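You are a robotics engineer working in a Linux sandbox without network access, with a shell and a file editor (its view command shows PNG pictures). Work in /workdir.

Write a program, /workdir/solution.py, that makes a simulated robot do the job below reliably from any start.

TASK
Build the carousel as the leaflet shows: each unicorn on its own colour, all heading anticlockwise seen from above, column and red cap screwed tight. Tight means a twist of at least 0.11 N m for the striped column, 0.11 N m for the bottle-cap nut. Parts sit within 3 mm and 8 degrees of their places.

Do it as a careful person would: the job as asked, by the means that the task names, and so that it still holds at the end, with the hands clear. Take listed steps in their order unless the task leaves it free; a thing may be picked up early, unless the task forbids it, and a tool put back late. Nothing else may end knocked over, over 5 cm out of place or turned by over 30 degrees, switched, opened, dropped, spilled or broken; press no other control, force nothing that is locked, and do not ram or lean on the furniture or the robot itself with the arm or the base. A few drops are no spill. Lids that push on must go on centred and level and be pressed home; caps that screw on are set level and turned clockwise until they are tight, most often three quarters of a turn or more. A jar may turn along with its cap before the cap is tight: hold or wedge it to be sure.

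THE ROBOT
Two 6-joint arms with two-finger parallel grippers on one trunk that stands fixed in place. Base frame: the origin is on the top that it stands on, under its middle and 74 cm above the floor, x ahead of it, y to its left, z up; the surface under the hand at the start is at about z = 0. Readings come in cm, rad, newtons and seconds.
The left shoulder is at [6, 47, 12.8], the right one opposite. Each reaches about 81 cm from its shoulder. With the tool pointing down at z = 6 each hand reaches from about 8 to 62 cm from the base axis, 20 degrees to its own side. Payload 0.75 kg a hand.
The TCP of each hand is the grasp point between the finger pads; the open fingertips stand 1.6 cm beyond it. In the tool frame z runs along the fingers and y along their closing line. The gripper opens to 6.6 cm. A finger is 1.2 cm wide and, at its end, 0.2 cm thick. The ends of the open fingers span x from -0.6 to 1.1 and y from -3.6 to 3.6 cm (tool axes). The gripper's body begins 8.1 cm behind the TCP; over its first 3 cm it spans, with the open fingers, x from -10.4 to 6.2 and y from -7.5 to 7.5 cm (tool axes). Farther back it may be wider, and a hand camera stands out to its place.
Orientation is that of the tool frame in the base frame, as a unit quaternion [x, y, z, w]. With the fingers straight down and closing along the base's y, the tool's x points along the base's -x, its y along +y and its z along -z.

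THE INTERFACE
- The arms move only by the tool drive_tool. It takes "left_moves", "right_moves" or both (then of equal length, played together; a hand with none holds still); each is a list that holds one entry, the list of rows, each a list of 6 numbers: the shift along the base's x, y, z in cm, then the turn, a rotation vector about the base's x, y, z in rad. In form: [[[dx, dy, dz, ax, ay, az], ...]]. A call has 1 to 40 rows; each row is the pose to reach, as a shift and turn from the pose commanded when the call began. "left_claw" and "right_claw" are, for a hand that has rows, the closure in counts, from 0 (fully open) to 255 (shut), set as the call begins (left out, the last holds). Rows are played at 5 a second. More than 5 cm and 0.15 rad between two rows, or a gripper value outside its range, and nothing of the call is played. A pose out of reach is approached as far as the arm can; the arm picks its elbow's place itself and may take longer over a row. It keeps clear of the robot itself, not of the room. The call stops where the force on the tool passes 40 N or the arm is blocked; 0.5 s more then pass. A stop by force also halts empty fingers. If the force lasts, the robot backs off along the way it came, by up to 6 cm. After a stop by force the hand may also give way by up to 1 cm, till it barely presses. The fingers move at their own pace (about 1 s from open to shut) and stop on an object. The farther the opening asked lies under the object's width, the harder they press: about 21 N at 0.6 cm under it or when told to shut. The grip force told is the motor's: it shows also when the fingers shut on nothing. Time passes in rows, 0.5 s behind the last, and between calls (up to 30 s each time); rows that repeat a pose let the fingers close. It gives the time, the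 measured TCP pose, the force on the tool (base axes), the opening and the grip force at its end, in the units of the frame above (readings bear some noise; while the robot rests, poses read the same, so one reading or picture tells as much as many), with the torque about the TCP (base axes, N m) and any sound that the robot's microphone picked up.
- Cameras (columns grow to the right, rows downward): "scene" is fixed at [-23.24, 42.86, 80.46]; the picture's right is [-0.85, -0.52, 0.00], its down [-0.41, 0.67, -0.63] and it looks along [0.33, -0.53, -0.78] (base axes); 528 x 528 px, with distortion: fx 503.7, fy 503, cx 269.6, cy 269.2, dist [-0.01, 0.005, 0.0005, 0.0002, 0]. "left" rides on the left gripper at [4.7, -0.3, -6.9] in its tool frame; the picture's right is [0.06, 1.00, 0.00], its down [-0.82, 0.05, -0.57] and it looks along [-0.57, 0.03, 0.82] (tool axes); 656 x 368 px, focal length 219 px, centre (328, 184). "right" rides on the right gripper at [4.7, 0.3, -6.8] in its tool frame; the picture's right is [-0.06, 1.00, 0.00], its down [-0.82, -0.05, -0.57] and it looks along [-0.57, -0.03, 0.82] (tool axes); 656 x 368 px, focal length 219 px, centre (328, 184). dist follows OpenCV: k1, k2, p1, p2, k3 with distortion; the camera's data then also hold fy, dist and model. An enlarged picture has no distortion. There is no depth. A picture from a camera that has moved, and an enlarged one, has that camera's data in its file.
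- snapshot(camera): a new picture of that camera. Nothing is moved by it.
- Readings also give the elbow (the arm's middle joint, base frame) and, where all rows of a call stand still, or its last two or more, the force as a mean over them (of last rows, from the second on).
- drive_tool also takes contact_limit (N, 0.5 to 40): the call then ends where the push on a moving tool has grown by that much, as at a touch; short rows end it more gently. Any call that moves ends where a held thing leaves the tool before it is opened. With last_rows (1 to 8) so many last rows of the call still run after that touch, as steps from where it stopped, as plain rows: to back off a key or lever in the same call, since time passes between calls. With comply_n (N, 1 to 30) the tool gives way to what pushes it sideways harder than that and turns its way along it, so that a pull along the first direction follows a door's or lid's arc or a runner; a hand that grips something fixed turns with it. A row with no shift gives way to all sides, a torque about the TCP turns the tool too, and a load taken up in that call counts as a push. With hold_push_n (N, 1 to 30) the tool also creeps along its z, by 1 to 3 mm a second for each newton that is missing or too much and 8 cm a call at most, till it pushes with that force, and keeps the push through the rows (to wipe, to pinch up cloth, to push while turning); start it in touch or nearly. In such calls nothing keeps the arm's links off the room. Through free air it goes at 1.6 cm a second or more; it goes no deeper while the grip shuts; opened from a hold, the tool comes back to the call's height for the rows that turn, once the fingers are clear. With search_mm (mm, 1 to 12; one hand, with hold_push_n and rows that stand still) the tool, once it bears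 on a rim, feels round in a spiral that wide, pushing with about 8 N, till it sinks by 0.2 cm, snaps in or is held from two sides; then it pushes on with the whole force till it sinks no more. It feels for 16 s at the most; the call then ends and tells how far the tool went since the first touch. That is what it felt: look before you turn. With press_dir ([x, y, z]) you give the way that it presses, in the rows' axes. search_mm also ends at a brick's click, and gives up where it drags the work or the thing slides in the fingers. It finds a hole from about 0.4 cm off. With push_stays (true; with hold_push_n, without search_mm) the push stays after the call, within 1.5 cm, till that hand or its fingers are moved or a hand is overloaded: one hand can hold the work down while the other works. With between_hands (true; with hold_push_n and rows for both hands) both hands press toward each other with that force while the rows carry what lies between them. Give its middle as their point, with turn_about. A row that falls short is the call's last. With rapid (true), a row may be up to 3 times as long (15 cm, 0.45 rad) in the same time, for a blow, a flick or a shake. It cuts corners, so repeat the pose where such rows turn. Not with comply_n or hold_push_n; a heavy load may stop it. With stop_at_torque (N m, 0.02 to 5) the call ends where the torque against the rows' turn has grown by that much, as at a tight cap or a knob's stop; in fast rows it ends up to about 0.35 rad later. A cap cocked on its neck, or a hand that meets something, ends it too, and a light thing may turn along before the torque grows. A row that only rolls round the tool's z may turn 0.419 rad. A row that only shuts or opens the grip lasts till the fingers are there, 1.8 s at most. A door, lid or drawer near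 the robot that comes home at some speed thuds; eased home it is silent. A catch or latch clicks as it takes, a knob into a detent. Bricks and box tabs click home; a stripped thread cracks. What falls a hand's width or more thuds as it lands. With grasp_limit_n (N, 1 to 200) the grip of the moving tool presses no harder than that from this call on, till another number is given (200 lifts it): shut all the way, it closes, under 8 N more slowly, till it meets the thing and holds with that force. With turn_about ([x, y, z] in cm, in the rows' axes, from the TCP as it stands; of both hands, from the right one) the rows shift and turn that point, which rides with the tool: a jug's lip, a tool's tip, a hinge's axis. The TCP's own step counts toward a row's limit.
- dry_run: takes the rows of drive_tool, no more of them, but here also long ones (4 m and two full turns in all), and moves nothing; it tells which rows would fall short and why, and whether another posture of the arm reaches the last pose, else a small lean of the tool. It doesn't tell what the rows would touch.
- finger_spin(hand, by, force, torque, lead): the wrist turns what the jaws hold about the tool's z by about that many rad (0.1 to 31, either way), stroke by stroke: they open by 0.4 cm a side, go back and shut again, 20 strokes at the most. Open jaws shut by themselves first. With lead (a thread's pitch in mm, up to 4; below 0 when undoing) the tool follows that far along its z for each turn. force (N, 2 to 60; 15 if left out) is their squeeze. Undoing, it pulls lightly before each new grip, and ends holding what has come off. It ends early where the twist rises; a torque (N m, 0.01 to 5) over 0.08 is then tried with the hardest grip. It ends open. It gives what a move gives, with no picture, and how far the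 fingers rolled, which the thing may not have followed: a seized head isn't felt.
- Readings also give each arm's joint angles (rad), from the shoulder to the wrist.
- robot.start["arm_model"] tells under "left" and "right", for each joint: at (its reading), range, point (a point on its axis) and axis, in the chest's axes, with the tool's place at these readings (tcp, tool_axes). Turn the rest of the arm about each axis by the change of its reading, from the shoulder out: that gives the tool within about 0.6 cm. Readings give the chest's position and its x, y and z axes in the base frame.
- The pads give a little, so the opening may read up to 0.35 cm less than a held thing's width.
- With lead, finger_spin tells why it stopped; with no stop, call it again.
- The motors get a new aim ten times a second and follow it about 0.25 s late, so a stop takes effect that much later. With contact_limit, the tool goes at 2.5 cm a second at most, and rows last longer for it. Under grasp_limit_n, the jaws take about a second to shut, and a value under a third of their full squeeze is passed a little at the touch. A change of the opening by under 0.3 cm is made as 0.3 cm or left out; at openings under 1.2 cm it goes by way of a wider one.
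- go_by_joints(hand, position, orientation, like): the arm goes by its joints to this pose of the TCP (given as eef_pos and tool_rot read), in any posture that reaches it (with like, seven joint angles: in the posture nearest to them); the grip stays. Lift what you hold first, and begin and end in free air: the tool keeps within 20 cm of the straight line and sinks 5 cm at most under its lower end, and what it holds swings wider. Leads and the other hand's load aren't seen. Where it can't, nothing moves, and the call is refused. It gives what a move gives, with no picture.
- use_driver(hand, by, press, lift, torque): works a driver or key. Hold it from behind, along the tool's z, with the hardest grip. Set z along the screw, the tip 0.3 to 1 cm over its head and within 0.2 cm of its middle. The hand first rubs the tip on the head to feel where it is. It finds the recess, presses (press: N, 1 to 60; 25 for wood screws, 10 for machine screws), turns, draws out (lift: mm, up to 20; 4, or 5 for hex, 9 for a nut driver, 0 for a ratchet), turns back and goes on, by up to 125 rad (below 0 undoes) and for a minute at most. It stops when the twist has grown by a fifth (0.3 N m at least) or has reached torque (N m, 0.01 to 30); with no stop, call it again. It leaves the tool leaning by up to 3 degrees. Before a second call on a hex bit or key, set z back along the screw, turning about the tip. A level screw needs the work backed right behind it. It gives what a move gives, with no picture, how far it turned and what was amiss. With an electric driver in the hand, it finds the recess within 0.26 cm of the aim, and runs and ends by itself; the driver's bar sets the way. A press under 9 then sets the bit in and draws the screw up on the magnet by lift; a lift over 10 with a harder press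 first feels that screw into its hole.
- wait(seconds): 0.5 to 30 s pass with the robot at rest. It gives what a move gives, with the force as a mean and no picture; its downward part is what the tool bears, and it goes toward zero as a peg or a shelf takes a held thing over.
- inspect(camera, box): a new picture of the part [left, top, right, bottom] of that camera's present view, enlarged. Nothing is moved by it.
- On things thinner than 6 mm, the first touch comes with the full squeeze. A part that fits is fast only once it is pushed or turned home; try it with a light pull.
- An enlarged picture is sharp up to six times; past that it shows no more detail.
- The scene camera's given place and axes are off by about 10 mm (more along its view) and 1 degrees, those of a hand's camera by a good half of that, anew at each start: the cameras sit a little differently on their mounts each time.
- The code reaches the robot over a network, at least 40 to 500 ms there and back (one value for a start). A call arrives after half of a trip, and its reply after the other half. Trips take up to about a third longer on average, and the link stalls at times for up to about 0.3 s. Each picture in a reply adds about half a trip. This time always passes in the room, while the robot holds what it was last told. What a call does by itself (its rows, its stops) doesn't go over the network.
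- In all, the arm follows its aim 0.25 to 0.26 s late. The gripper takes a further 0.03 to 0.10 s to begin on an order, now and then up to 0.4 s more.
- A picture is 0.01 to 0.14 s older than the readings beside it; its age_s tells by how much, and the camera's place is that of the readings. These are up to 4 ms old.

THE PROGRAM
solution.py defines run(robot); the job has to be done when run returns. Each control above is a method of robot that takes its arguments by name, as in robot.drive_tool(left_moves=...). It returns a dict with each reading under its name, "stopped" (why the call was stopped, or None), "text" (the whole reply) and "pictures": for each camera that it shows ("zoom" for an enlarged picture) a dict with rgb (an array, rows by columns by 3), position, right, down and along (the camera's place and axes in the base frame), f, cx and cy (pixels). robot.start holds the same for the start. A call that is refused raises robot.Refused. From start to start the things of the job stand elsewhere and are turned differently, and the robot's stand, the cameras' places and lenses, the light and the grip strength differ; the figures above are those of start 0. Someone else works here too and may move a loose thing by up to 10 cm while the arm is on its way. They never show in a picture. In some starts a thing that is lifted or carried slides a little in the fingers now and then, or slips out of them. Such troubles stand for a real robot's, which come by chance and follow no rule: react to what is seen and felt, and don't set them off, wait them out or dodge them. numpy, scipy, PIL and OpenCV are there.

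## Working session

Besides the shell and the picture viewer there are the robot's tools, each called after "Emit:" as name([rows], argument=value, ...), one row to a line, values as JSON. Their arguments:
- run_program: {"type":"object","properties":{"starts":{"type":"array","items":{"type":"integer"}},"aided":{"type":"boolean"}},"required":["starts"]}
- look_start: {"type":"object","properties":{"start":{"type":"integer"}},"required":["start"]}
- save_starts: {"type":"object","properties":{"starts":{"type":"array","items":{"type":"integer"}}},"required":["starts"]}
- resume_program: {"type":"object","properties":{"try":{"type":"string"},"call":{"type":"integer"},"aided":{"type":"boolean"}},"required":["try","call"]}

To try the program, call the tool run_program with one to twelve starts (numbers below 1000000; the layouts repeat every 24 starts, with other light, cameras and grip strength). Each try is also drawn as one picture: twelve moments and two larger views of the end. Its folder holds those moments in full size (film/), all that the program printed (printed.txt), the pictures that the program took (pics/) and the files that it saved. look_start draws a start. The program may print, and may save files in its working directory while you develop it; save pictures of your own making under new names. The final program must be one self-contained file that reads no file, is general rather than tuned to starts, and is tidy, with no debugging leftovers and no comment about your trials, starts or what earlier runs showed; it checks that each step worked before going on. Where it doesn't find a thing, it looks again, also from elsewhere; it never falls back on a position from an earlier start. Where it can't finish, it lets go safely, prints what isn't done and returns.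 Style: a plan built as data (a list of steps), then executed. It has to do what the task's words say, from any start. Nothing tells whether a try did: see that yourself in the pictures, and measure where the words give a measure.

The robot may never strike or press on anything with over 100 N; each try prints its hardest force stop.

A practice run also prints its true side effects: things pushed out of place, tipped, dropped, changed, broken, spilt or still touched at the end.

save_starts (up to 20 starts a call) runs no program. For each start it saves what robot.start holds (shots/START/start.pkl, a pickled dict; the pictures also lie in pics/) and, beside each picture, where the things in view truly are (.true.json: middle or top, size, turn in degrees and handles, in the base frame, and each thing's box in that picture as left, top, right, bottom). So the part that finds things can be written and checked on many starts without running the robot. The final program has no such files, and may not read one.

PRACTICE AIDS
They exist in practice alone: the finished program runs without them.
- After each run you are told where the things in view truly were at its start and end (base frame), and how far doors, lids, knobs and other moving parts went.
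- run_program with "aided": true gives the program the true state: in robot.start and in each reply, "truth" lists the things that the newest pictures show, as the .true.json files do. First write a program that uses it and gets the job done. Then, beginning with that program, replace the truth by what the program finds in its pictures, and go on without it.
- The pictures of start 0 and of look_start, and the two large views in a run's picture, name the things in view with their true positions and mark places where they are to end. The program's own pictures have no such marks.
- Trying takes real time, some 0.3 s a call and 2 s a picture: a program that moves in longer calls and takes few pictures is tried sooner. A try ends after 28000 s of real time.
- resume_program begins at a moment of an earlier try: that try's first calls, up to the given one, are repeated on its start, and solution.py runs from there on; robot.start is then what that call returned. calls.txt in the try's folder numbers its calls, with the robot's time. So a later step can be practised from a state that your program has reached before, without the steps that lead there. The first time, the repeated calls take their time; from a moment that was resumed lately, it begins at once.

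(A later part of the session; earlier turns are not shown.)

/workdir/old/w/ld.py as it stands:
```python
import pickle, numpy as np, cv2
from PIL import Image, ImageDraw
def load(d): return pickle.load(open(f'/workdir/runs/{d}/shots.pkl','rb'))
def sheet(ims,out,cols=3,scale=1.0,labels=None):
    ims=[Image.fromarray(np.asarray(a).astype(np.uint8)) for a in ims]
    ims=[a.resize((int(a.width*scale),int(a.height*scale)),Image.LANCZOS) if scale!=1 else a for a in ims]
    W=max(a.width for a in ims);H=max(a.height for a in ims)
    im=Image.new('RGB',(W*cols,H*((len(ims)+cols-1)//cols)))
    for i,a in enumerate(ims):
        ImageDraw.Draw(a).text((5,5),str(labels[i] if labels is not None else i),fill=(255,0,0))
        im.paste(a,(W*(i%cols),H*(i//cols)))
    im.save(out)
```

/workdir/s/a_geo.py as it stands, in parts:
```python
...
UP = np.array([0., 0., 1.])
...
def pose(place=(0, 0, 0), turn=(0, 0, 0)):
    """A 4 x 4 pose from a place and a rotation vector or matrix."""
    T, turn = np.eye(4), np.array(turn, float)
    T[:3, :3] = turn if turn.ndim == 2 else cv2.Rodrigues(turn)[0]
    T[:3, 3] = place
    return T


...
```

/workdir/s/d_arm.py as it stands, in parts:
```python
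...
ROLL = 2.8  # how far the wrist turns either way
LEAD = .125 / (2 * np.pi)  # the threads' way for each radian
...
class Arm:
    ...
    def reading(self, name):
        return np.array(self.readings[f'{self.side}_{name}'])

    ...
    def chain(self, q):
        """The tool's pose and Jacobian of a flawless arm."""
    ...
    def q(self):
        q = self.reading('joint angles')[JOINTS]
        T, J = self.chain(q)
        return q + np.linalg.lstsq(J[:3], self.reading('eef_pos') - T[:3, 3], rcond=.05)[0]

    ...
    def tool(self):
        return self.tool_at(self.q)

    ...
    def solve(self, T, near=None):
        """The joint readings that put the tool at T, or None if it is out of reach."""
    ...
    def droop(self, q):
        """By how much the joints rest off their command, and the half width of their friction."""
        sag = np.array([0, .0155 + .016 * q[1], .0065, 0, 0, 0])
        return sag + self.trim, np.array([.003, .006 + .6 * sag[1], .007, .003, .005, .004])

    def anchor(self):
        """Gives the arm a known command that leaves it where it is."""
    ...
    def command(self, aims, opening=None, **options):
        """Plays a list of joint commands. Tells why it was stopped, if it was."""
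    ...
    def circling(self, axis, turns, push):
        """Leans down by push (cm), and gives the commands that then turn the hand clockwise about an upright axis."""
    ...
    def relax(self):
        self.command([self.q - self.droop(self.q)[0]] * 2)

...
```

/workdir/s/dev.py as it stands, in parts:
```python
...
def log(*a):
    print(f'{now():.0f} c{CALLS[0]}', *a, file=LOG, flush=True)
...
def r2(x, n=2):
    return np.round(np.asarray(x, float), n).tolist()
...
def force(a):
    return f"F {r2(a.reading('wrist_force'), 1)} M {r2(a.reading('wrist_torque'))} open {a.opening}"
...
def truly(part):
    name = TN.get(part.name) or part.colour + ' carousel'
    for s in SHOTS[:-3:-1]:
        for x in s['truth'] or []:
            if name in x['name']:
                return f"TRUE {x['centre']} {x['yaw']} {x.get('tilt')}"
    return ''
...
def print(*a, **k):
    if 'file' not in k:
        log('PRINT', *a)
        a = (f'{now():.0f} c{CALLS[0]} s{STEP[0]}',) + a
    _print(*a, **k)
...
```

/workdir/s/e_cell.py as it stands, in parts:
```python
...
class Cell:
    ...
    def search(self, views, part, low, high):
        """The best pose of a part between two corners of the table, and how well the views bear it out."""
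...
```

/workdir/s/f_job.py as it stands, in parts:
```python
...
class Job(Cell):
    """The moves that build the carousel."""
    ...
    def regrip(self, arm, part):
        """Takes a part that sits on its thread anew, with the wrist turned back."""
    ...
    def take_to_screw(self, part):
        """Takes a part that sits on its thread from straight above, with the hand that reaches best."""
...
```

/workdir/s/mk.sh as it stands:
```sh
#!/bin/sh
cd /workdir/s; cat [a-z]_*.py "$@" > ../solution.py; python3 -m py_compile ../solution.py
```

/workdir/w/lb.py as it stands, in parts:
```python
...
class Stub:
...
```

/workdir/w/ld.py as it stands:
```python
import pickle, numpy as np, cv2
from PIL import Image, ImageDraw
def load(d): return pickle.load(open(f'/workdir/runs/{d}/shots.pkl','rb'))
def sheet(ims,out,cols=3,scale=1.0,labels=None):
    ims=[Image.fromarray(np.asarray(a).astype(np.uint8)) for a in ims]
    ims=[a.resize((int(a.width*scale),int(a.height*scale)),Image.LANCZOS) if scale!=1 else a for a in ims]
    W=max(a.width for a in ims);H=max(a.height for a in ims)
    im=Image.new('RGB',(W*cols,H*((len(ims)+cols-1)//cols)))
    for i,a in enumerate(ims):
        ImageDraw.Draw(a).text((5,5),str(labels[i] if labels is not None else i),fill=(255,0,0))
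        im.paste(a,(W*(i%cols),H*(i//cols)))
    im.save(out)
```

```bash
cd /workdir/w; cat strokes.py; python3 strokes.py 047 2>&1 | cut -c1-250; ls /workdir/runs/047_start26; tail -20 /workdir/runs/047_start26/printed.txt
```

```text
exec(open('/workdir/w/lb.py').read())
for d in sorted(glob.glob(f'/workdir/runs/{sys.argv[1]}_*')):
    D=load(os.path.basename(d)); out={}
    for s in D['shots']:
        if s['tag']=='refit' and s['truth']:
            for n in ('cap','column'):
                if n in s['built'] and not any(x in s['built'] for x in (['pink unicorn','green unicorn','yellow unicorn','purple unicorn','blue unicorn'] if n=='column' else [])) and s['opening']>3 and s['tool'][2,3]>12 and norm((s['tool'][:3,3]-s['parts']['base'][:3,3])[:2])<2:
                    t={k:[x for x in s['truth'] if TN[k] in x['name']] for k in (n,'base','column')}
                    if t[n]: out.setdefault(n,[]).append(f"{t[n][0]['centre'][2]}/{t[n][0]['yaw']:.0f}/"+(f"b{t['base'][0]['yaw']:.0f}" if t['base'] else '')+(f"c{t['column'][0]['yaw']:.0f}" if t['column'] and n=='cap' else ''))
    for n,v in out.items(): print(d[-2:],n,len(v),' '.join(v))
24 column 6 13.2/-64/b42 13.1/-23/b41 13.0/21/b39 12.8/67/b37 12.7/113/b35 12.7/90/b35
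26 column 6 13.2/-67/b-85 13.1/-26/b-85 12.9/15/b-85 12.8/55/b-86 12.7/96/b-86 12.7/95/b-86
26 cap 10 19.1/-19/b-87c88 19.1/-19/b-87c88 19.1/23/b124c-61 19.0/63/b-114c60 19.0/108/b115c-71 18.9/145/b-45c130 18.8/-175/b-168c7 18.7/-130/b172c-14 18.7/-144/b166c-19 18.7/-37/b-40c135
29 column 6 13.2/-54/b-42 13.1/-14/b-42 13.0/26/b-42 12.8/67/b-42 12.7/111/b-42 12.7/101/b-42
31 column 6 13.2/-69/b-73 13.1/-24/b-74 12.9/20/b-76 12.8/66/b-76 12.7/111/b-79 12.7/98/b-79
31 cap 9 19.1/1/b-79c93 19.1/1/b-79c93 19.1/47/b134c-54 19.0/86/b-42c130 19.0/126/b153c-35 18.9/166/b14c-174 18.8/-154/b-122c50 18.8/-116/b121c-68 18.7/8/b-64c104
33 column 6 13.2/-56/b141 13.1/-17/b139 13.0/24/b139 12.8/67/b139 12.7/108/b137 12.7/93/b139
33 cap 8 19.1/163/b139c90 19.1/163/b139c90 19.0/-161/b41c-8 19.0/-123/b-74c-123 18.9/-85/b131c82 18.9/-44/b-2c-51 18.8/-4/b-74c-123 18.7/91/b-154c153
34 column 6 13.2/-63/b-178 13.1/-20/b-179 12.9/22/b-180 12.8/63/b180 12.7/103/b179 12.7/98/b179
34 cap 8 19.1/98/b179c96 19.1/98/b179c96 19.1/143/b23c-60 19.0/-177/b-110c167 18.9/-136/b-158c120 18.8/-96/b151c68 18.7/-46/b73c-15 18.7/-127/b27c-60
36 column 6 13.2/-58/b-85 13.1/-16/b-85 13.0/28/b-87 12.8/69/b-87 12.7/109/b-88 12.7/85/b-88
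36 cap 10 19.1/25/b-88c80 19.1/25/b-88c80 19.1/74/b143c-48 19.0/111/b-41c128 19.0/151/b169c-22 18.9/-167/b2c171 18.9/-128/b156c-35 18.8/-87/b22c-169 18.7/-47/b-114c55 18.7/-63/b-115c54
38 column 11 13.2/-65/b-29 13.2/-23/b98 13.1/17/b-119 13.1/57/b87 13.0/96/b-109 13.0/138/b40 13.0/-180/b-158 12.9/-138/b67 12.8/-98/b19 12.7/-60/b-64 12.7/-60/b-64
38 cap 7 19.1/124/b-64c-60 19.1/124/b-64c-60 19.0/168/b-124c-121 18.9/-155/b-125c-121 18.8/-113/b-125c-121 18.7/60/b-126c-122 18.7/-101/b-128c-124
39 column 6 13.2/-58/b81 13.1/-20/b81 12.9/21/b81 12.8/66/b81 12.7/111/b81 12.7/98/b81
39 cap 13 19.1/-22/b81c94 19.1/-22/b81c94 19.1/20/b-31c-18 19.0/58/b-76c-62 18.9/99/b-155c-142 18.8/139/b160c173 18.7/-131/b48c62 18.7/-139/b46c57 18.7/-139/b46c57 18.7/-146/b50c61 18.7/-149/b49c57 18.7/-149/b49c57 18.7/-151/b50c63
40 column 6 13.2/-69/b173 13.1/-27/b172 13.0/15/b172 12.8/56/b172 12.7/95/b172 12.7/76/b172
40 cap 8 19.1/101/b172c72 19.1/101/b172c72 19.1/142/b41c-59 19.0/-178/b-125c134 18.9/-137/b129c28 18.9/-97/b-22c-122 18.8/-56/b-141c118 18.7/14/b-178c77
42 column 6 13.2/-55/b178 13.1/-16/b178 13.0/24/b178 12.8/66/b177 12.7/107/b177 12.7/79/b177
42 cap 12 19.1/168/b177c75 19.1/168/b177c75 19.1/-155/b36c-66 19.0/-115/b171c69 19.0/-74/b-35c-137 18.9/-40/b138c36 18.9/-1/b10c-92 18.8/39/b-111c147 18.7/128/b152c47 18.7/125/b152c47 18.7/125/b152c47 18.7/125/b152c52
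45 column 6 13.2/-86/b-113 13.1/-44/b-113 12.9/2/b-113 12.8/47/b-114 12.7/94/b-115 12.7/84/b-113
45 cap 8 19.1/120/b-113c79 19.1/120/b-113c79 19.1/164/b97c-72 19.0/-158/b17c-151 18.9/-119/b-97c95 18.8/-77/b164c-4 18.7/-37/b89c-79 18.7/-51/b86c-85
calls.txt
film
film.png
log.txt
pics
printed.txt
shots.pkl
solution.py
817 c377 s12 Trouble: no hand can get at the cap.
852 c407 s12 Trouble: the left hand cannot reach that far.
1168 c582 s13 Trouble: the canopy is nowhere to be seen.
1186 c591 s13 Trouble: the canopy is nowhere to be seen.
1206 c600 s13 Trouble: the canopy is nowhere to be seen.
1224 c609 s13 Trouble: the canopy is nowhere to be seen.
1243 c618 s13 Trouble: the canopy is nowhere to be seen.
1249 c621 s14 Not done: cap screwed tight; hands clear
1249 c621 s14 wall 6034
```

```bash
cd /workdir/runs; sed -n 462,470p 047_start26/calls.txt | cut -c1-400; awk '/== cap screwed/,/== hands/' 047_start26/log.txt | head -40 | cut -c1-220; cat ../s/res.sh; cat ../s/res.py | cut -c1-100; ls ../s/old
```

```text
462 940.1 s drive_tool
463 942.6 s drive_tool
464 944.7 s drive_tool
465 945.8 s drive_tool
466 951.3 s drive_tool
467 955.2 s drive_tool
468 956.3 s drive_tool
469 957.8 s drive_tool
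470 961.6 s drive_tool
925 c454 == cap screwed tight
932 c457 refit cap 1x[#99 sh 0.99 sup 59 d [0.17, 0.15, 0.35] [-2.3, 2.8, 0.0]]
935 c459 settle n1 [0.01, 0.03, -0.07] [0.1, 0.1, -0.2]
935 c460 refit cap 1x[#100 sh 0.99 sup 64 d [0.02, 0.02, -0.09] [-3.0, 3.3, 0.0]]
943 c463 settle n3 [0.05, -0.03, 0.06] [-0.1, 0.2, 0.2]
945 c464 take right cap grip [0.31, 0.0, 2.02] [-0.0, 0.0, -1.0] F [4.0, 12.6, 5.6] M [-0.53, -0.01, 0.04] open 2.89
955 c467 relax F [-6.2, -25.2, -16.0] M [0.32, -0.16, 0.03] open 2.89 [19.9, -0.48, 21.41]
956 c468 spin False 2.8 push 0.50
962 c471 refit cap 1x[#101 sh 0.97 sup 64 d [0.13, 0.04, -0.59] [2.9, 2.7, -0.3]]
964 c472 settle n1 [-0.02, 0.09, -0.09] [-0.2, 0.1, 0.1]
966 c473 regrip [20.05, -0.29, 18.55] yaw -0.0 tilt [0.0, -0.0] TRUE [19.5, -0.6, 19.1] 23.0 0
977 c476 relax F [4.3, 15.0, 4.9] M [-0.32, 0.05, 0.02] open 2.94 [20.07, -0.77, 20.36]
978 c477 spin False 2.79 push 0.50
983 c480 refit cap 1x[#102 sh 0.99 sup 65 d [0.12, -0.13, -0.01] [-4.1, 4.5, 0.0]]
987 c482 settle n2 [0.02, -0.06, 0.25] [0.4, -0.1, -0.4]
989 c483 regrip [20.29, -0.67, 18.49] yaw -0.0 tilt [0.1, -0.1] TRUE [19.7, -0.9, 19.0] 63.0 0
1001 c486 relax F [4.0, 7.4, 1.4] M [0.43, -0.33, 0.06] open 2.86 [20.57, -1.0, 20.74]
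1002 c487 spin False 2.79 push 0.50
1007 c490 refit cap 1x[#103 sh 0.99 sup 63 d [0.21, 0.14, -0.05] [-4.2, 4.0, 0.1]]
1009 c491 settle n1 [0.01, -0.1, -0.08] [0.1, 0.0, 0.2]
1011 c492 regrip [20.75, -0.4, 18.49] yaw -0.0 tilt [0.1, -0.1] TRUE [20.2, -0.6, 19.0] 108.0 0
1021 c495 relax F [8.7, 22.9, 10.6] M [-0.3, 0.18, 0.05] open 2.91 [21.04, -0.68, 20.56]
1022 c496 spin False 2.79 push 0.50
1027 c499 refit cap 1x[#104 sh 0.98 sup 62 d [0.41, 0.17, -0.14] [-4.0, 4.1, 0.0]]
1029 c500 settle n1 [-0.09, 0.05, 0.05] [-0.1, 0.0, 0.1]
1031 c501 regrip [21.45, 0.0, 18.46] yaw -0.0 tilt [-0.2, 0.1] TRUE [20.9, -0.2, 18.9] 145.0 0
1042 c504 relax F [1.6, 4.7, -0.6] M [0.42, -0.22, 0.08] open 2.94 [21.51, -0.18, 20.47]
1043 c505 spin False 2.79 push 0.50
1048 c508 refit cap 1x[#105 sh 0.88 sup 60 d [0.08, 0.05, -0.16] [-2.1, 0.0, -0.0]]
1050 c509 settle n1 [0.05, -0.03, -0.09] [-0.1, -0.2, 0.1]
1052 c510 regrip [21.59, 0.18, 18.29] yaw -0.0 tilt [-0.1, 0.1] TRUE [21.0, 0.0, 18.8] -175.0 0
1064 c513 relax F [-0.1, 3.6, 0.7] M [0.44, -0.23, 0.05] open 2.86 [21.53, 0.07, 20.46]
1065 c514 spin False 2.79 push 0.60
1070 c517 refit cap 1x[#106 sh 0.96 sup 60 d [0.06, 0.34, -0.39] [-4.3, 5.2, 0.1]]
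1072 c518 settle n1 [0.12, -0.0, -0.07] [0.1, -0.1, -0.3]
1074 c519 regrip [21.69, 0.71, 18.29] yaw -0.0 tilt [-0.0, 0.0] TRUE [21.0, 0.5, 18.7] -130.0 0
1076 c521 STOPPED right ['carry_out', 'carry_out', 'screw', 'spin', 'command'] stopped in row 3 (right hand): the torque grew by the amount asked; the commanded pose is now the measured one F [-0.4, 2.5, 1.5] M [-0.12, 0
1077 c522 relax F [-6.1, -20.7, -13.3] M [0.35, -0.16, 0.0] open 2.94 [21.44, 0.35, 20.31]
1078 c523 spin True -2.52 push 0.70
1081 c526 refit cap 1x[#107 sh 1.00 sup 68 d [-0.16, -0.14, -0.05] [0.8, -0.4, 0.0]]
#!/bin/sh
# res.sh RUN CALL exp.py
cd /workdir/s; python3 - "$1" "$2" <<'PY'
import pickle,sys,base64
D=pickle.load(open(f'/workdir/runs/{sys.argv[1]}/shots.pkl','rb')); n=int(sys.argv[2])
open('res.py','w').write('RES = %r\n'%base64.b64encode(pickle.dumps((D['start'],D['states'][n],n))))
PY
./mk.sh dev.py res.py $3
RES = b'gASVPiEAAAAAAAB9lCiMB3N0b3BwZWSUTowEdGV4dJSMLTIuNTMgdGltZXM7IGl0IGhhcyBhbiBmLCBjeCBhbmQgY3kg
dev_old.py
exp1.py
exp10.py
exp11.py
exp12.py
exp2.py
exp3.py
exp4.py
exp5.py
exp6.py
exp7.py
exp8.py
exp9.py
lay.py
v043
x_dry.py
x_dry2.py
x_dry3.py
```

```bash
cd /workdir/s; cat > exp13.py <<'EOF'
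def experiment(c):
    part = c.cap
    arm = c.take_to_screw(part)
    def st(tag):
        log(tag, 'cmd', r2(arm.chain(arm.aim)[0][:3, 3]), 'read', r2(arm.reading('eef_pos')), 'tool', r2(arm.tool[:3, 3]), 'q-aim', r2(arm.q - arm.aim, 3), force(arm))
    log('q', r2(arm.q), 'trim', r2(arm.trim, 3), 'droop', r2(arm.droop(arm.q), 3))
    for stroke in range(2):
        st('start')
        angle = max(ROLL - arm.clockwise * arm.q[5], .1)
        aims = arm.circling(part.place * [1, 1, 0], np.linspace(0, angle, int(angle / .14) + 2), .5)
        st('pushed')
        for k in range(0, len(aims), 5):
            r = arm.command(aims[k:k + 5], **(dict(stop_at_torque=.1) if stroke == 0 else {}))
            st(f'row {k} {r}')
        log(arm.readings['text'])
        arm.relax()
        st('relaxed')
        c.regrip(arm, part)
        log('trim', r2(arm.trim, 3), truly(c.base))
    arm.anchor()
    st('anchored')
EOF
./res.sh 047_start26 454 exp13.py
```

```text
(no output)
```

Emit:
resume_program(try="047_start26", call=454, aided=true)

```text
start 26: the program ran to its end; ended at 1001 s after 43 calls; force stops 0; side effects: uc cap is still touched; picture: runs/048_start26/film.png
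truly, at the start (base frame, cm): carousel base middle [19.3, 0.0, 3.8], turned -85.0 degrees; wooden spacer middle [-1.8, 22.2, 1.1], turned -110.0 degrees; carousel deck middle [3.9, -25.3, 1.6], turned -70.0 degrees; pink carousel unicorn middle [8.5, 25.7, 4.2], turned -90.0 degrees; yellow carousel unicorn middle [2.5, 25.7, 4.2], turned -90.0 degrees; green carousel unicorn middle [14.5, 25.6, 4.2], turned -90.0 degrees; blue carousel unicorn middle [8.5, 16.7, 4.2], turned -90.0 degrees; purple carousel unicorn middle [14.5, 16.6, 4.2], turned -90.0 degrees; striped canopy middle [22.8, -35.3, 2.9], turned 1.0 degrees; striped column middle [22.6, 16.6, 6.8], turned 90.0 degrees; bottle-cap nut middle [8.3, 33.7, 0.7], turned 132.0 degrees; carousel leaflet middle [43.2, 4.4, 13.3], turned -96.0 degrees; rider board middle [13.1, 21.2, 1.1], turned -90.0 degrees; canopy board middle [12.7, -25.3, 0.3], turned -90.0 degrees
truly, at the end (base frame, cm): carousel base middle [19.4, -0.3, 3.8], turned -79.0 degrees; carousel deck middle [19.5, -0.3, 5.4], turned -36.0 degrees; pink carousel unicorn middle [16.0, -4.9, 8.3], turned -36.0 degrees; green carousel unicorn middle [25.0, 1.5, 8.3], turned 108.0 degrees; blue carousel unicorn middle [19.4, 5.1, 8.3], turned 180.0 degrees; purple carousel unicorn middle [14.1, 1.6, 8.3], turned -108.0 degrees; striped canopy middle [19.4, -0.4, 15.6], turned 63.0 degrees; striped column middle [19.4, -0.3, 12.7], turned 96.0 degrees; bottle-cap nut middle [19.4, -0.3, 19.0], turned 67.0 degrees; rider board middle [13.0, 21.8, 1.1], turned -91.0 degrees; carousel leaflet middle [43.2, 4.4, 13.3], turned -96.0 degrees; canopy board middle [12.7, -25.3, 0.3], turned -90.0 degrees
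1001 c497 s13 wall 406
```

```bash
cd /workdir/runs; cat 048_start26/log.txt | cut -c1-260
```

```text
932 c457 refit cap 1x[#0 sh 0.99 sup 60 d [0.15, 0.16, 0.34] [-2.3, 2.9, 0.0]]
938 c460 settle n2 [-0.1, 0.08, 0.03] [0.1, -0.1, 0.2]
938 c461 refit cap 1x[#1 sh 1.00 sup 64 d [0.01, 0.01, -0.11] [-2.2, 3.1, -0.0]]
942 c463 settle n2 [0.07, 0.06, -0.13] [-0.2, 0.1, -0.1]
945 c464 take right cap grip [0.21, 0.0, 1.86] [-0.0, -0.0, -1.0] F [2.1, 5.1, 0.5] M [-0.15, -0.01, 0.01] open 2.89
945 c464 q [1.28, 0.6, 0.77, 0.02, 1.86, -2.73] trim [-0.001, 0.008, -0.01, -0.001, 0.005, -0.002] droop [[-0.001, 0.033, -0.004, -0.001, 0.005, -0.002], [0.003, 0.021, 0.007, 0.003, 0.005, 0.004]]
945 c464 start cmd [19.4, 0.22, 21.93] read [19.51, 0.47, 20.4] tool [20.08, -0.04, 20.59] q-aim [-0.0, 0.035, -0.006, -0.001, 0.006, -0.002] F [2.1, 5.1, 0.5] M [-0.15, -0.01, 0.01] open 2.89
946 c465 pushed cmd [19.32, -0.01, 22.26] read [19.5, 0.42, 20.4] tool [20.07, -0.09, 20.59] q-aim [0.0, 0.052, -0.023, -0.003, 0.015, -0.0] F [7.6, 26.0, 11.2] M [-0.3, 0.18, 0.05] open 2.89
947 c466 row 0 None cmd [19.31, -0.06, 22.21] read [19.57, 0.25, 20.4] tool [20.09, -0.24, 20.61] q-aim [-0.001, 0.043, -0.01, -0.006, 0.007, -0.007] F [7.7, 22.3, 7.6] M [-0.47, -0.01, 0.03] open 2.89
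949 c467 row 5 None cmd [19.29, -0.08, 22.21] read [19.54, 0.12, 20.4] tool [20.04, -0.37, 20.58] q-aim [-0.002, 0.039, -0.003, -0.004, 0.006, -0.004] F [7.3, 21.6, 8.7] M [-0.51, 0.44, 0.06] open 2.89
951 c468 row 10 None cmd [19.26, -0.05, 22.28] read [19.43, 0.07, 20.47] tool [19.94, -0.45, 20.57] q-aim [-0.003, 0.038, -0.003, 0.0, 0.011, -0.009] F [6.2, 19.6, 7.2] M [-0.32, 0.12, 0.04] open 2.89
952 c469 row 15 None cmd [19.24, 0.02, 22.36] read [19.29, 0.25, 20.56] tool [19.82, -0.31, 20.56] q-aim [0.0, 0.036, 0.001, -0.001, 0.003, -0.005] F [2.7, 7.0, -2.5] M [0.24, 0.0, 0.04] open 2.89
954 c470 row 20 None cmd [19.25, 0.08, 22.4] read [19.27, -0.09, 21.13] tool [19.81, -0.67, 21.08] q-aim [-0.002, 0.013, 0.02, 0.003, -0.003, -0.01] F [-3.6, -19.6, -12.1] M [0.32, -0.01, 0.1] open 2.89
956 c471 row 25 None cmd [19.28, 0.11, 22.39] read [19.26, 0.15, 21.18] tool [19.82, -0.42, 21.14] q-aim [-0.001, 0.02, 0.007, 0.003, 0.002, -0.003] F [-1.9, -6.0, -6.1] M [-0.17, 0.06, 0.02] open 2.89
958 c472 row 30 None cmd [19.3, 0.1, 22.32] read [19.17, 0.15, 21.17] tool [19.74, -0.4, 21.19] q-aim [0.001, 0.015, 0.014, 0.005, -0.004, -0.009] F [-5.8, -22.8, -14.7] M [0.29, -0.13, 0.07] open 2.89
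960 c473 row 35 None cmd [19.31, 0.06, 22.23] read [19.17, 0.16, 21.04] tool [19.75, -0.36, 21.15] q-aim [0.003, 0.021, 0.005, 0.002, 0.003, -0.008] F [-3.3, -9.7, -8.4] M [-0.12, -0.08, 0.03] open 2.89
960 c473 time: 959.6
left_eef_pos: [18.68, 28.34, 24.09]
left_tool_rot: [0.578, 0.816, -0.003, -0.01]
left_wrist_force: [0.6, -0.7, -0.4]
left_wrist_torque: [0.03, -0.02, 0.03]
left_opening: 4.63
left_grasp_force: 0.0
left_joint angles: [0.963, -0.429, 0.0, 1.95, 0.012, 1.639, -0.269]
left_elbow: [1.99, 52.8, 42.6]
right_eef_pos: [19.17, 0.16, 21.04]
right_tool_rot: [0.681, 0.73, -0.027, 0.049]
right_wrist_force: [-3.3, -9.7, -8.4]
right_wrist_torque: [-0.12, -0.08, 0.03]
right_opening: 2.89
right_grasp_force: 33.0
right_joint angles: [1.323, 0.585, 0.0, 0.771, -0.061, 1.878, 2.806]
right_elbow: [11.3, -26.1, 34.5]
right joints allow a turn about the tool's z of: [0.175, -5.76]
chest position: [0.01, -0.0, 12.82]
chest axes: [[1.0, 0.0, 0.0], [0.0, 1.0, 0.0], [0.0, 0.0, 1.0]]
960 c473 relax F [-3.3, -9.7, -8.4] M [-0.12, -0.08, 0.03] open 2.89 [19.75, -0.36, 21.15]
961 c474 relaxed cmd [19.05, -0.08, 22.54] read [19.12, 0.23, 20.83] tool [19.7, -0.29, 20.94] q-aim [-0.0, 0.033, 0.004, 0.002, -0.004, 0.004] F [0.6, 1.5, -3.5] M [0.28, -0.23, -0.05] open 2.89
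966 c477 refit cap 1x[#2 sh 1.00 sup 70 d [-0.12, 0.24, -0.51] [7.4, -1.6, -0.0]]
968 c478 settle n1 [0.02, -0.09, -0.23] [-0.3, 0.1, -0.0]
970 c479 regrip [19.5, -0.05, 18.56] yaw -0.0 tilt [0.0, -0.0] TRUE [19.0, -0.2, 19.1] 27.0 0
970 c479 trim [-0.002, 0.008, -0.005, -0.0, 0.003, -0.003] TRUE [19.0, -0.2, 3.8] 124.0 0
970 c479 start cmd [18.7, 0.01, 21.84] read [18.75, 0.17, 20.19] tool [19.28, -0.35, 20.28] q-aim [-0.0, 0.03, 0.005, 0.0, -0.001, -0.001] F [4.2, 16.4, 5.0] M [-0.37, 0.17, -0.04] open 2.91
971 c480 pushed cmd [18.56, -0.24, 22.01] read [18.71, 0.03, 20.23] tool [19.23, -0.49, 20.31] q-aim [-0.001, 0.034, 0.004, -0.0, -0.004, -0.002] F [6.9, 23.4, 8.2] M [-0.39, 0.12, 0.04] open 2.91
973 c481 row 0 None cmd [18.42, -0.03, 22.01] read [18.67, 0.01, 20.26] tool [19.18, -0.51, 20.34] q-aim [-0.003, 0.028, 0.013, -0.005, -0.004, -0.006] F [-0.4, -8.6, -10.5] M [0.37, -0.09, 0.11] open 2.91
975 c482 row 5 None cmd [18.44, 0.22, 22.01] read [18.45, 0.16, 20.66] tool [18.97, -0.36, 20.74] q-aim [-0.001, 0.019, 0.014, -0.0, -0.001, -0.005] F [-4.1, -20.2, -13.8] M [0.32, -0.08, 0.04] open 2.91
976 c483 row 10 None cmd [18.61, 0.41, 22.01] read [18.56, 0.34, 20.83] tool [19.09, -0.18, 20.9] q-aim [0.002, 0.017, 0.012, -0.002, 0.002, -0.005] F [-2.1, -6.9, -5.9] M [-0.38, 0.03, -0.03] open 2.91
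978 c484 row 15 None cmd [18.86, 0.43, 22.01] read [18.74, 0.44, 20.8] tool [19.28, -0.09, 20.87] q-aim [0.003, 0.016, 0.014, -0.001, -0.003, -0.003] F [0.0, 1.7, 0.0] M [-0.35, 0.07, -0.01] open 2.91
980 c485 row 20 None cmd [19.06, 0.29, 21.99] read [18.99, 0.43, 20.74] tool [19.53, -0.1, 20.81] q-aim [0.003, 0.023, 0.004, -0.001, 0.001, -0.005] F [2.8, 7.2, 1.9] M [-0.36, 0.04, 0.02] open 2.91
981 c486 row 25 None cmd [19.13, 0.04, 21.96] read [19.09, 0.24, 20.29] tool [19.63, -0.29, 20.36] q-aim [0.002, 0.031, 0.005, -0.001, -0.001, -0.006] F [2.3, 10.9, 1.7] M [-0.36, 0.0, 0.0] open 2.91
983 c487 row 30 None cmd [19.03, -0.19, 21.93] read [19.24, 0.12, 20.19] tool [19.77, -0.41, 20.27] q-aim [-0.002, 0.038, -0.003, -0.001, 0.001, -0.01] F [6.6, 22.8, 9.5] M [-0.46, 0.18, -0.01] open 2.91
985 c488 row 35 None cmd [18.81, -0.3, 21.9] read [19.16, 0.01, 20.22] tool [19.68, -0.52, 20.29] q-aim [-0.003, 0.035, -0.0, -0.006, -0.005, -0.002] F [5.4, 17.2, 4.8] M [-0.13, -0.05, 0.03] open 2.91
985 c488 time: 985.2
left_eef_pos: [18.68, 28.34, 24.1]
left_tool_rot: [0.578, 0.816, -0.003, -0.01]
left_wrist_force: [-0.1, 0.1, 0.1]
left_wrist_torque: [-0.03, 0.01, 0.02]
left_opening: 4.63
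left_grasp_force: 0.2
left_joint angles: [0.963, -0.429, 0.0, 1.95, 0.012, 1.639, -0.269]
left_elbow: [1.99, 52.8, 42.6]
right_eef_pos: [19.16, 0.01, 20.22]
right_tool_rot: [0.674, 0.738, 0.025, 0.019]
right_wrist_force: [5.4, 17.2, 4.8]
right_wrist_torque: [-0.13, -0.05, 0.03]
right_opening: 2.91
right_grasp_force: 33.5
right_joint angles: [1.321, 0.45, 0.0, 1.023, -0.058, 1.642, 2.796]
right_elbow: [10.61, -29.11, 37.19]
right joints allow a turn about the tool's z of: [0.175, -5.76]
chest position: [0.01, -0.0, 12.82]
chest axes: [[1.0, 0.0, 0.0], [0.0, 1.0, 0.0], [0.0, 0.0, 1.0]]
985 c488 relax F [5.4, 17.2, 4.8] M [-0.13, -0.05, 0.03] open 2.91 [19.68, -0.52, 20.29]
986 c489 relaxed cmd [19.04, -0.14, 21.78] read [19.15, 0.04, 20.21] tool [19.67, -0.49, 20.28] q-aim [-0.002, 0.031, 0.002, 0.001, 0.001, -0.003] F [4.3, 14.8, 5.5] M [-0.51, 0.13, -0.01] open 2.91
992 c492 refit cap 1x[#3 sh 0.88 sup 59 d [0.33, 0.08, -0.06] [0.8, 1.6, 0.0]]
998 c495 settle n3 [0.09, 0.06, -0.02] [-0.0, -0.0, -0.2]
1000 c496 regrip [20.0, -0.03, 18.51] yaw -0.0 tilt [-0.0, 0.0] TRUE [19.4, -0.2, 19.0] 66.0 0
1000 c496 trim [0.001, -0.001, -0.01, -0.003, 0.007, -0.001] TRUE [19.4, -0.2, 3.8] -79.0 0
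1001 c497 anchored cmd [19.32, 0.24, 21.51] read [19.33, 0.28, 20.18] tool [19.86, -0.25, 20.26] q-aim [-0.0, 0.023, 0.007, 0.0, 0.002, -0.0] F [-4.6, -16.4, -13.1] M [0.34, -0.11, 0.01] open 2.86
1001 c497 PRINT wall 406
```

```bash
cd /workdir/w; cat > k1.py <<'EOF'
exec(open('/workdir/w/lb.py').read())
import re
D=load('048_start26'); D0=load('047_start26'); c=Job(Stub(D0)); a=c.arms[1]
rows=[]
for l in open('/workdir/runs/048_start26/log.txt'):
    m=re.search(r'read (\[.*?\]) tool .* q-aim (\[.*?\]) F (\[.*?\]) M (\[.*?\])',l)
    if m: rows.append([np.array(eval(x)) for x in m.groups()])
X=[];Y=[]
for n,(p,d,F,M) in enumerate(rows):
    q=np.array([1.323,.585,.771,-.061,1.878,0]) if n<11 else np.array([1.321,.45,1.023,-.058,1.642,0])
    T,J=a.chain(q); tau=J.T@np.r_[F,M*100]/100
    X.append(d);Y.append(tau); print(n,r2(d,3),r2(tau))
X,Y=np.array(X),np.array(Y)
for i in range(6):
    for sl in (slice(0,11),slice(11,None)):
        k,b=np.polyfit(X[sl,i],Y[sl,i],1); print(i,round(k,1),round(-b/k,4),r2(np.corrcoef(X[sl,i],Y[sl,i])[0,1]),end=' | ')
    print()
print(r2(J[2]))
EOF
python3 k1.py
```

```text
0 [-0.0, 0.035, -0.006, -0.001, 0.006, -0.002] [-0.31, 0.35, -0.73, -0.18, -0.94, -0.01]
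1 [0.0, 0.052, -0.023, -0.003, 0.015, -0.0] [-0.12, -2.92, -6.39, -0.14, -4.85, -0.08]
2 [-0.001, 0.043, -0.01, -0.006, 0.007, -0.007] [-0.68, -1.33, -4.8, -0.52, -4.09, -0.04]
3 [-0.002, 0.039, -0.003, -0.004, 0.006, -0.004] [-0.55, -1.78, -4.85, -0.07, -3.77, -0.12]
4 [-0.003, 0.038, -0.003, 0.0, 0.011, -0.009] [-0.31, -1.49, -4.4, -0.22, -3.62, -0.06]
5 [0.0, 0.036, 0.001, -0.001, 0.003, -0.005] [-0.32, 1.61, -0.55, -0.06, -1.76, -0.03]
6 [-0.002, 0.013, 0.02, 0.003, -0.003, -0.01] [-0.77, 3.97, 5.69, -0.07, 3.41, -0.09]
7 [-0.001, 0.02, 0.007, 0.003, 0.002, -0.003] [0.13, 2.65, 2.7, 0.14, 1.32, -0.03]
8 [0.001, 0.015, 0.014, 0.005, -0.004, -0.009] [-0.19, 4.95, 6.89, 0.08, 4.09, -0.05]
9 [0.003, 0.021, 0.005, 0.002, 0.003, -0.008] [0.31, 3.37, 3.78, 0.13, 1.97, -0.03]
10 [-0.0, 0.033, 0.004, 0.002, -0.004, 0.004] [-0.14, 1.52, 0.42, -0.16, -0.71, 0.08]
11 [-0.0, 0.03, 0.005, 0.0, -0.001, -0.001] [0.15, -0.78, -4.0, 0.03, -3.0, 0.02]
12 [-0.001, 0.034, 0.004, -0.0, -0.004, -0.002] [-0.12, -1.79, -6.23, -0.22, -4.51, -0.06]
13 [-0.003, 0.028, 0.013, -0.005, -0.004, -0.006] [-0.83, 4.12, 4.24, -0.22, 1.35, -0.09]
14 [-0.001, 0.019, 0.014, -0.0, -0.001, -0.005] [-0.69, 4.88, 7.37, -0.06, 3.85, -0.02]
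15 [0.002, 0.017, 0.012, -0.002, 0.002, -0.005] [0.05, 2.72, 3.39, 0.06, 1.85, 0.01]
16 [0.003, 0.016, 0.014, -0.001, -0.003, -0.003] [0.21, 0.48, 0.08, 0.07, 0.03, -0.01]
17 [0.003, 0.023, 0.004, -0.001, 0.001, -0.005] [-0.35, 0.0, -1.52, -0.25, -1.19, -0.04]
18 [0.002, 0.031, 0.005, -0.001, -0.001, -0.006] [0.35, 0.34, -2.06, -0.0, -1.88, -0.02]
19 [-0.002, 0.038, -0.003, -0.001, 0.001, -0.01] [-0.11, -2.39, -6.43, -0.18, -4.3, -0.02]
20 [-0.003, 0.035, -0.0, -0.006, -0.005, -0.002] [-0.24, -0.89, -4.41, -0.31, -3.51, -0.04]
21 [-0.002, 0.031, 0.002, 0.001, 0.001, -0.003] [-0.08, -1.02, -3.76, -0.15, -2.58, -0.02]
22 [-0.0, 0.023, 0.007, 0.0, 0.002, -0.0] [0.01, 4.77, 6.52, 0.19, 3.11, 0.01]
0 133.1 0.0016 0.67 | 0 84.9 0.0015 0.53 | 
1 -198.9 0.0363 -0.94 | 1 -233.2 0.0308 -0.66 | 
2 349.3 0.0011 0.89 | 2 676.0 0.0073 0.79 | 
3 40.8 0.0024 0.73 | 3 33.8 0.0012 0.46 | 
4 -421.4 0.0019 -0.82 | 4 326.5 0.0017 0.28 | 
5 6.6 0.0016 0.55 | 5 2.9 0.0042 0.26 | 
[0.0, -48.8, -30.39, -1.15, -0.54, 0.0]
```

```bash
cd /workdir/s; cat > exp13.py <<'EOF'
def experiment(c):
    part = c.cap
    arm = c.take_to_screw(part)
    def st(tag):
        log(tag, 'cmd', r2(arm.chain(arm.aim)[0][:3, 3]), 'read', r2(arm.reading('eef_pos')), 'q', r2(arm.q, 3), 'q-aim', r2(arm.q - arm.aim, 3), force(arm))
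    st('start')
    q0 = arm.q; a0 = q0 - arm.droop(q0)[0] + arm.trim
    Jz = arm.chain(q0)[1][2] / 100
    log('Jz', r2(Jz, 3))
    for s in (0, .02, .04, .06, .08, .1, .12, .14, .16, .18, .14, .1, .06, .02, 0):
        r = arm.command([a0 - Jz * s] * 3)
        st(f's {s} {r}')
        if r: break
    for s in (.1,):
        angle = max(ROLL - arm.clockwise * arm.q[5], .1)
        path, start, axis = [arm.q], arm.tool, part.place * [1, 1, 0]
        for turn in np.linspace(0, angle, int(angle / .14) + 2):
            path.append(arm.solve(pose(axis - turn * LEAD * UP, -turn * UP) @ pose(-axis) @ start, path[-1]))
        aims = list(np.array(path) - arm.droop(q0)[0] + arm.trim - Jz * s)
        for k in range(0, len(aims), 5):
            r = arm.command(aims[k:k + 5])
            st(f'row {k} {r}')
        arm.relax()
        c.regrip(arm, part)
        log(truly(c.base))
EOF
./res.sh 047_start26 454 exp13.py
```

```text
(no output)
```

Emit:
resume_program(try="047_start26", call=454, aided=true)

```text
start 26: the program ran to its end; ended at 992 s after 41 calls; force stops 0; side effects: uc cap is still touched; picture: runs/049_start26/film.png
truly, at the start (base frame, cm): carousel base middle [19.3, 0.0, 3.8], turned -85.0 degrees; wooden spacer middle [-1.8, 22.2, 1.1], turned -110.0 degrees; carousel deck middle [3.9, -25.3, 1.6], turned -70.0 degrees; pink carousel unicorn middle [8.5, 25.7, 4.2], turned -90.0 degrees; yellow carousel unicorn middle [2.5, 25.7, 4.2], turned -90.0 degrees; green carousel unicorn middle [14.5, 25.6, 4.2], turned -90.0 degrees; blue carousel unicorn middle [8.5, 16.7, 4.2], turned -90.0 degrees; purple carousel unicorn middle [14.5, 16.6, 4.2], turned -90.0 degrees; striped canopy middle [22.8, -35.3, 2.9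], turned 1.0 degrees; striped column middle [22.6, 16.6, 6.8], turned 90.0 degrees; bottle-cap nut middle [8.3, 33.7, 0.7], turned 132.0 degrees; carousel leaflet middle [43.2, 4.4, 13.3], turned -96.0 degrees; rider board middle [13.1, 21.2, 1.1], turned -90.0 degrees; canopy board middle [12.7, -25.3, 0.3], turned -90.0 degrees
truly, at the end (base frame, cm): carousel base middle [19.5, -0.3, 3.8], turned -87.0 degrees; carousel deck middle [19.6, -0.2, 5.4], turned -44.0 degrees; pink carousel unicorn middle [15.7, -4.2, 8.3], turned -44.0 degrees; green carousel unicorn middle [25.1, 0.7, 8.3], turned 100.0 degrees; blue carousel unicorn middle [20.3, 5.1, 8.3], turned 172.0 degrees; purple carousel unicorn middle [14.3, 2.4, 8.3], turned -116.0 degrees; striped canopy middle [19.5, -0.3, 15.6], turned 56.0 degrees; striped column middle [19.5, -0.3, 12.7], turned 88.0 degrees; bottle-cap nut middle [19.5, -0.3, 19.0], turned 20.0 degrees; rider board middle [13.0, 21.8, 1.1], turned -91.0 degrees; carousel leaflet middle [43.2, 4.4, 13.3], turned -96.0 degrees; canopy board middle [12.7, -25.3, 0.3], turned -90.0 degrees
992 c495 s13 wall 350
```

```bash
cd /workdir/runs; cat 049_start26/log.txt | cut -c1-260
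```

```text
932 c457 refit cap 1x[#0 sh 0.95 sup 57 d [0.16, 0.18, 0.36] [-2.0, 2.8, 0.0]]
935 c459 settle n1 [0.1, 0.06, -0.39] [-0.2, -0.1, -0.1]
935 c460 refit cap 1x[#1 sh 1.00 sup 67 d [0.02, -0.01, -0.15] [-1.8, 1.3, 0.0]]
942 c463 settle n3 [0.06, 0.12, 0.12] [0.2, -0.1, 0.1]
944 c464 take right cap grip [0.18, 0.0, 2.11] [0.01, 0.0, -1.0] F [-1.8, -8.5, -1.6] M [0.36, -0.05, 0.07] open 2.89
944 c464 start cmd [19.35, 0.28, 22.08] read [19.49, 0.49, 20.66] q [1.298, 0.567, 0.814, -0.009, 1.823, -2.731] q-aim [-0.001, 0.031, -0.004, -0.003, 0.005, -0.003] F [-1.8, -8.5, -1.6] M [0.36, -0.05, 0.07] open 2.89
944 c464 Jz [0.0, -0.494, -0.282, -0.002, 0.012, -0.0]
946 c465 s 0 None cmd [19.46, 0.37, 22.06] read [19.49, 0.55, 20.71] q [1.298, 0.567, 0.811, -0.009, 1.821, -2.731] q-aim [0.001, 0.025, 0.004, -0.001, -0.001, 0.0] F [-3.9, -14.0, -1.5] M [0.33, -0.03, 0.06] open 2.89
947 c466 s 0.02 None cmd [19.46, 0.39, 21.41] read [19.49, 0.54, 20.7] q [1.298, 0.567, 0.812, -0.009, 1.822, -2.731] q-aim [0.0, 0.015, -0.001, 0.0, -0.001, 0.0] F [1.2, 5.5, 4.4] M [0.16, -0.03, -0.01] open 2.89
948 c467 s 0.04 None cmd [19.46, 0.4, 20.76] read [19.47, 0.48, 20.61] q [1.298, 0.566, 0.817, -0.009, 1.82, -2.731] q-aim [0.0, 0.004, -0.001, 0.0, -0.002, 0.0] F [1.7, 3.3, 9.5] M [0.14, 0.07, 0.02] open 2.89
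950 c468 s 0.06 None cmd [19.46, 0.4, 20.12] read [19.46, 0.45, 20.61] q [1.298, 0.564, 0.82, -0.009, 1.819, -2.731] q-aim [0.001, -0.008, -0.004, -0.001, -0.002, -0.0] F [4.7, 18.8, 22.2] M [-0.27, 0.19, -0.02] open 2.89
951 c469 s 0.08 None cmd [19.46, 0.39, 19.47] read [19.45, 0.43, 20.61] q [1.298, 0.561, 0.826, -0.009, 1.815, -2.731] q-aim [0.0, -0.021, -0.004, 0.0, -0.007, 0.0] F [5.5, 18.2, 26.0] M [-0.37, 0.26, 0.02] open 2.89
952 c470 s 0.1 None cmd [19.45, 0.37, 18.83] read [19.45, 0.43, 20.64] q [1.298, 0.563, 0.821, -0.009, 1.819, -2.731] q-aim [0.0, -0.029, -0.014, -0.0, -0.002, -0.0] F [-3.1, -14.9, 10.9] M [0.49, 0.12, 0.09] open 2.89
954 c471 s 0.12 None cmd [19.44, 0.34, 18.19] read [19.45, 0.42, 20.62] q [1.298, 0.563, 0.822, -0.009, 1.819, -2.731] q-aim [0.0, -0.039, -0.019, -0.0, -0.002, -0.0] F [2.9, 7.6, 26.2] M [0.08, 0.19, 0.06] open 2.89
955 c472 s 0.14 None cmd [19.43, 0.31, 17.55] read [19.43, 0.36, 20.32] q [1.298, 0.564, 0.831, -0.009, 1.815, -2.731] q-aim [0.001, -0.048, -0.015, -0.001, -0.005, -0.0] F [3.1, 10.8, 30.2] M [-0.19, 0.26, 0.03] open 2.86
956 c473 s 0.16 None cmd [19.42, 0.26, 16.91] read [19.4, 0.34, 20.06] q [1.298, 0.566, 0.837, -0.007, 1.813, -2.733] q-aim [0.0, -0.056, -0.015, 0.001, -0.007, -0.002] F [-0.7, -4.9, 26.0] M [0.14, 0.01, 0.03] open 2.86
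958 c474 s 0.18 None cmd [19.41, 0.21, 16.27] read [19.36, 0.32, 19.29] q [1.298, 0.58, 0.839, -0.005, 1.818, -2.735] q-aim [0.0, -0.051, -0.018, 0.003, -0.002, -0.004] F [-1.2, -3.9, 25.0] M [0.33, -0.03, 0.05] open 2.83
959 c475 s 0.14 None cmd [19.43, 0.31, 17.55] read [19.35, 0.34, 19.26] q [1.298, 0.586, 0.831, -0.005, 1.825, -2.733] q-aim [0.001, -0.026, -0.016, 0.003, 0.005, -0.002] F [-1.3, -3.3, 18.5] M [0.21, 0.08, 0.04] open 2.83
960 c476 s 0.1 None cmd [19.45, 0.37, 18.83] read [19.36, 0.34, 19.27] q [1.299, 0.586, 0.831, -0.007, 1.825, -2.733] q-aim [0.001, -0.006, -0.004, 0.001, 0.004, -0.002] F [-0.7, -3.1, 9.0] M [-0.06, 0.24, 0.02] open 2.83
961 c477 s 0.06 None cmd [19.46, 0.4, 20.12] read [19.42, 0.37, 19.33] q [1.299, 0.585, 0.829, -0.009, 1.824, -2.733] q-aim [0.001, 0.013, 0.005, -0.001, 0.002, -0.002] F [-0.2, 1.9, 2.9] M [-0.36, 0.02, -0.04] open 2.83
963 c478 s 0.02 None cmd [19.46, 0.39, 21.41] read [19.42, 0.46, 19.48] q [1.299, 0.585, 0.824, -0.009, 1.824, -2.733] q-aim [0.001, 0.033, 0.011, -0.0, 0.002, -0.002] F [-0.5, -1.9, 0.2] M [0.08, -0.11, -0.01] open 2.83
964 c479 s 0 None cmd [19.46, 0.37, 22.06] read [19.43, 0.48, 19.72] q [1.299, 0.584, 0.817, -0.01, 1.828, -2.733] q-aim [0.002, 0.042, 0.01, -0.001, 0.005, -0.002] F [0.0, -5.5, -0.8] M [0.32, -0.03, 0.03] open 2.83
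966 c480 row 0 None cmd [19.41, 0.29, 17.85] read [19.39, 0.33, 19.17] q [1.286, 0.564, 0.87, 0.023, 1.788, -2.334] q-aim [0.002, -0.018, -0.015, -0.003, 0.005, -0.007] F [4.9, 14.8, 27.3] M [-0.31, 0.18, 0.12] open 2.83
967 c481 row 5 None cmd [19.42, 0.22, 17.8] read [19.43, 0.28, 19.12] q [1.273, 0.503, 0.973, 0.052, 1.686, -1.656] q-aim [0.001, -0.014, -0.021, -0.002, 0.012, -0.005] F [4.1, 12.0, 25.4] M [-0.35, 0.17, 0.07] open 2.83
969 c482 row 10 None cmd [19.41, 0.18, 17.8] read [19.44, 0.21, 19.13] q [1.277, 0.437, 1.081, 0.042, 1.573, -0.97] q-aim [-0.003, -0.017, -0.016, 0.006, 0.008, -0.01] F [4.8, 12.9, 26.0] M [-0.33, 0.36, 0.03] open 2.83
971 c483 row 15 None cmd [19.37, 0.18, 17.85] read [19.37, 0.25, 19.19] q [1.302, 0.399, 1.141, -0.016, 1.503, -0.257] q-aim [-0.003, -0.02, -0.011, 0.008, 0.001, -0.01] F [3.7, 10.6, 24.0] M [-0.39, 0.39, 0.03] open 2.83
972 c484 row 20 None cmd [19.33, 0.23, 17.91] read [19.29, 0.28, 19.25] q [1.335, 0.403, 1.135, -0.094, 1.511, 0.468] q-aim [-0.001, -0.022, -0.008, 0.005, -0.001, -0.008] F [-3.8, -12.4, 9.9] M [0.46, 0.24, 0.07] open 2.83
974 c485 row 25 None cmd [19.31, 0.29, 17.95] read [19.26, 0.34, 19.24] q [1.358, 0.45, 1.063, -0.147, 1.592, 1.178] q-aim [0.001, -0.021, -0.008, 0.002, -0.0, -0.006] F [-2.1, -7.2, 12.4] M [0.21, 0.26, 0.08] open 2.83
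976 c486 row 30 None cmd [19.31, 0.33, 17.95] read [19.26, 0.37, 19.19] q [1.36, 0.515, 0.959, -0.155, 1.703, 1.859] q-aim [0.002, -0.022, -0.005, -0.002, -0.003, -0.009] F [-2.9, -14.0, 8.8] M [0.41, -0.06, 0.09] open 2.83
978 c487 row 35 None cmd [19.33, 0.35, 17.89] read [19.28, 0.39, 19.09] q [1.344, 0.572, 0.864, -0.117, 1.796, 2.534] q-aim [0.003, -0.024, -0.0, -0.005, -0.007, -0.01] F [-4.0, -14.6, 8.5] M [0.3, -0.06, 0.1] open 2.83
979 c488 row 40 None cmd [19.34, 0.35, 17.86] read [19.28, 0.38, 19.05] q [1.334, 0.59, 0.834, -0.093, 1.824, 2.805] q-aim [0.004, -0.021, -0.006, -0.006, -0.002, -0.009] F [-2.7, -13.2, 8.4] M [0.44, 0.05, 0.11] open 2.83
979 c488 relax F [-2.7, -13.2, 8.4] M [0.44, 0.05, 0.11] open 2.83 [19.86, -0.15, 19.13]
985 c492 refit cap 2x[#2 sh 0.81 sup 60 d [0.2, 0.17, 0.95] [7.5, -0.1, 0.1]]
990 c494 settle n2 [0.09, 0.01, -0.2] [0.0, 0.2, 0.2]
992 c495 regrip [20.05, -0.06, 18.45] yaw -0.0 tilt [0.1, -0.1] TRUE [19.5, -0.2, 19.0] 19.0 0
992 c495 TRUE [19.5, -0.2, 3.8] -87.0 0
992 c495 PRINT wall 350
```

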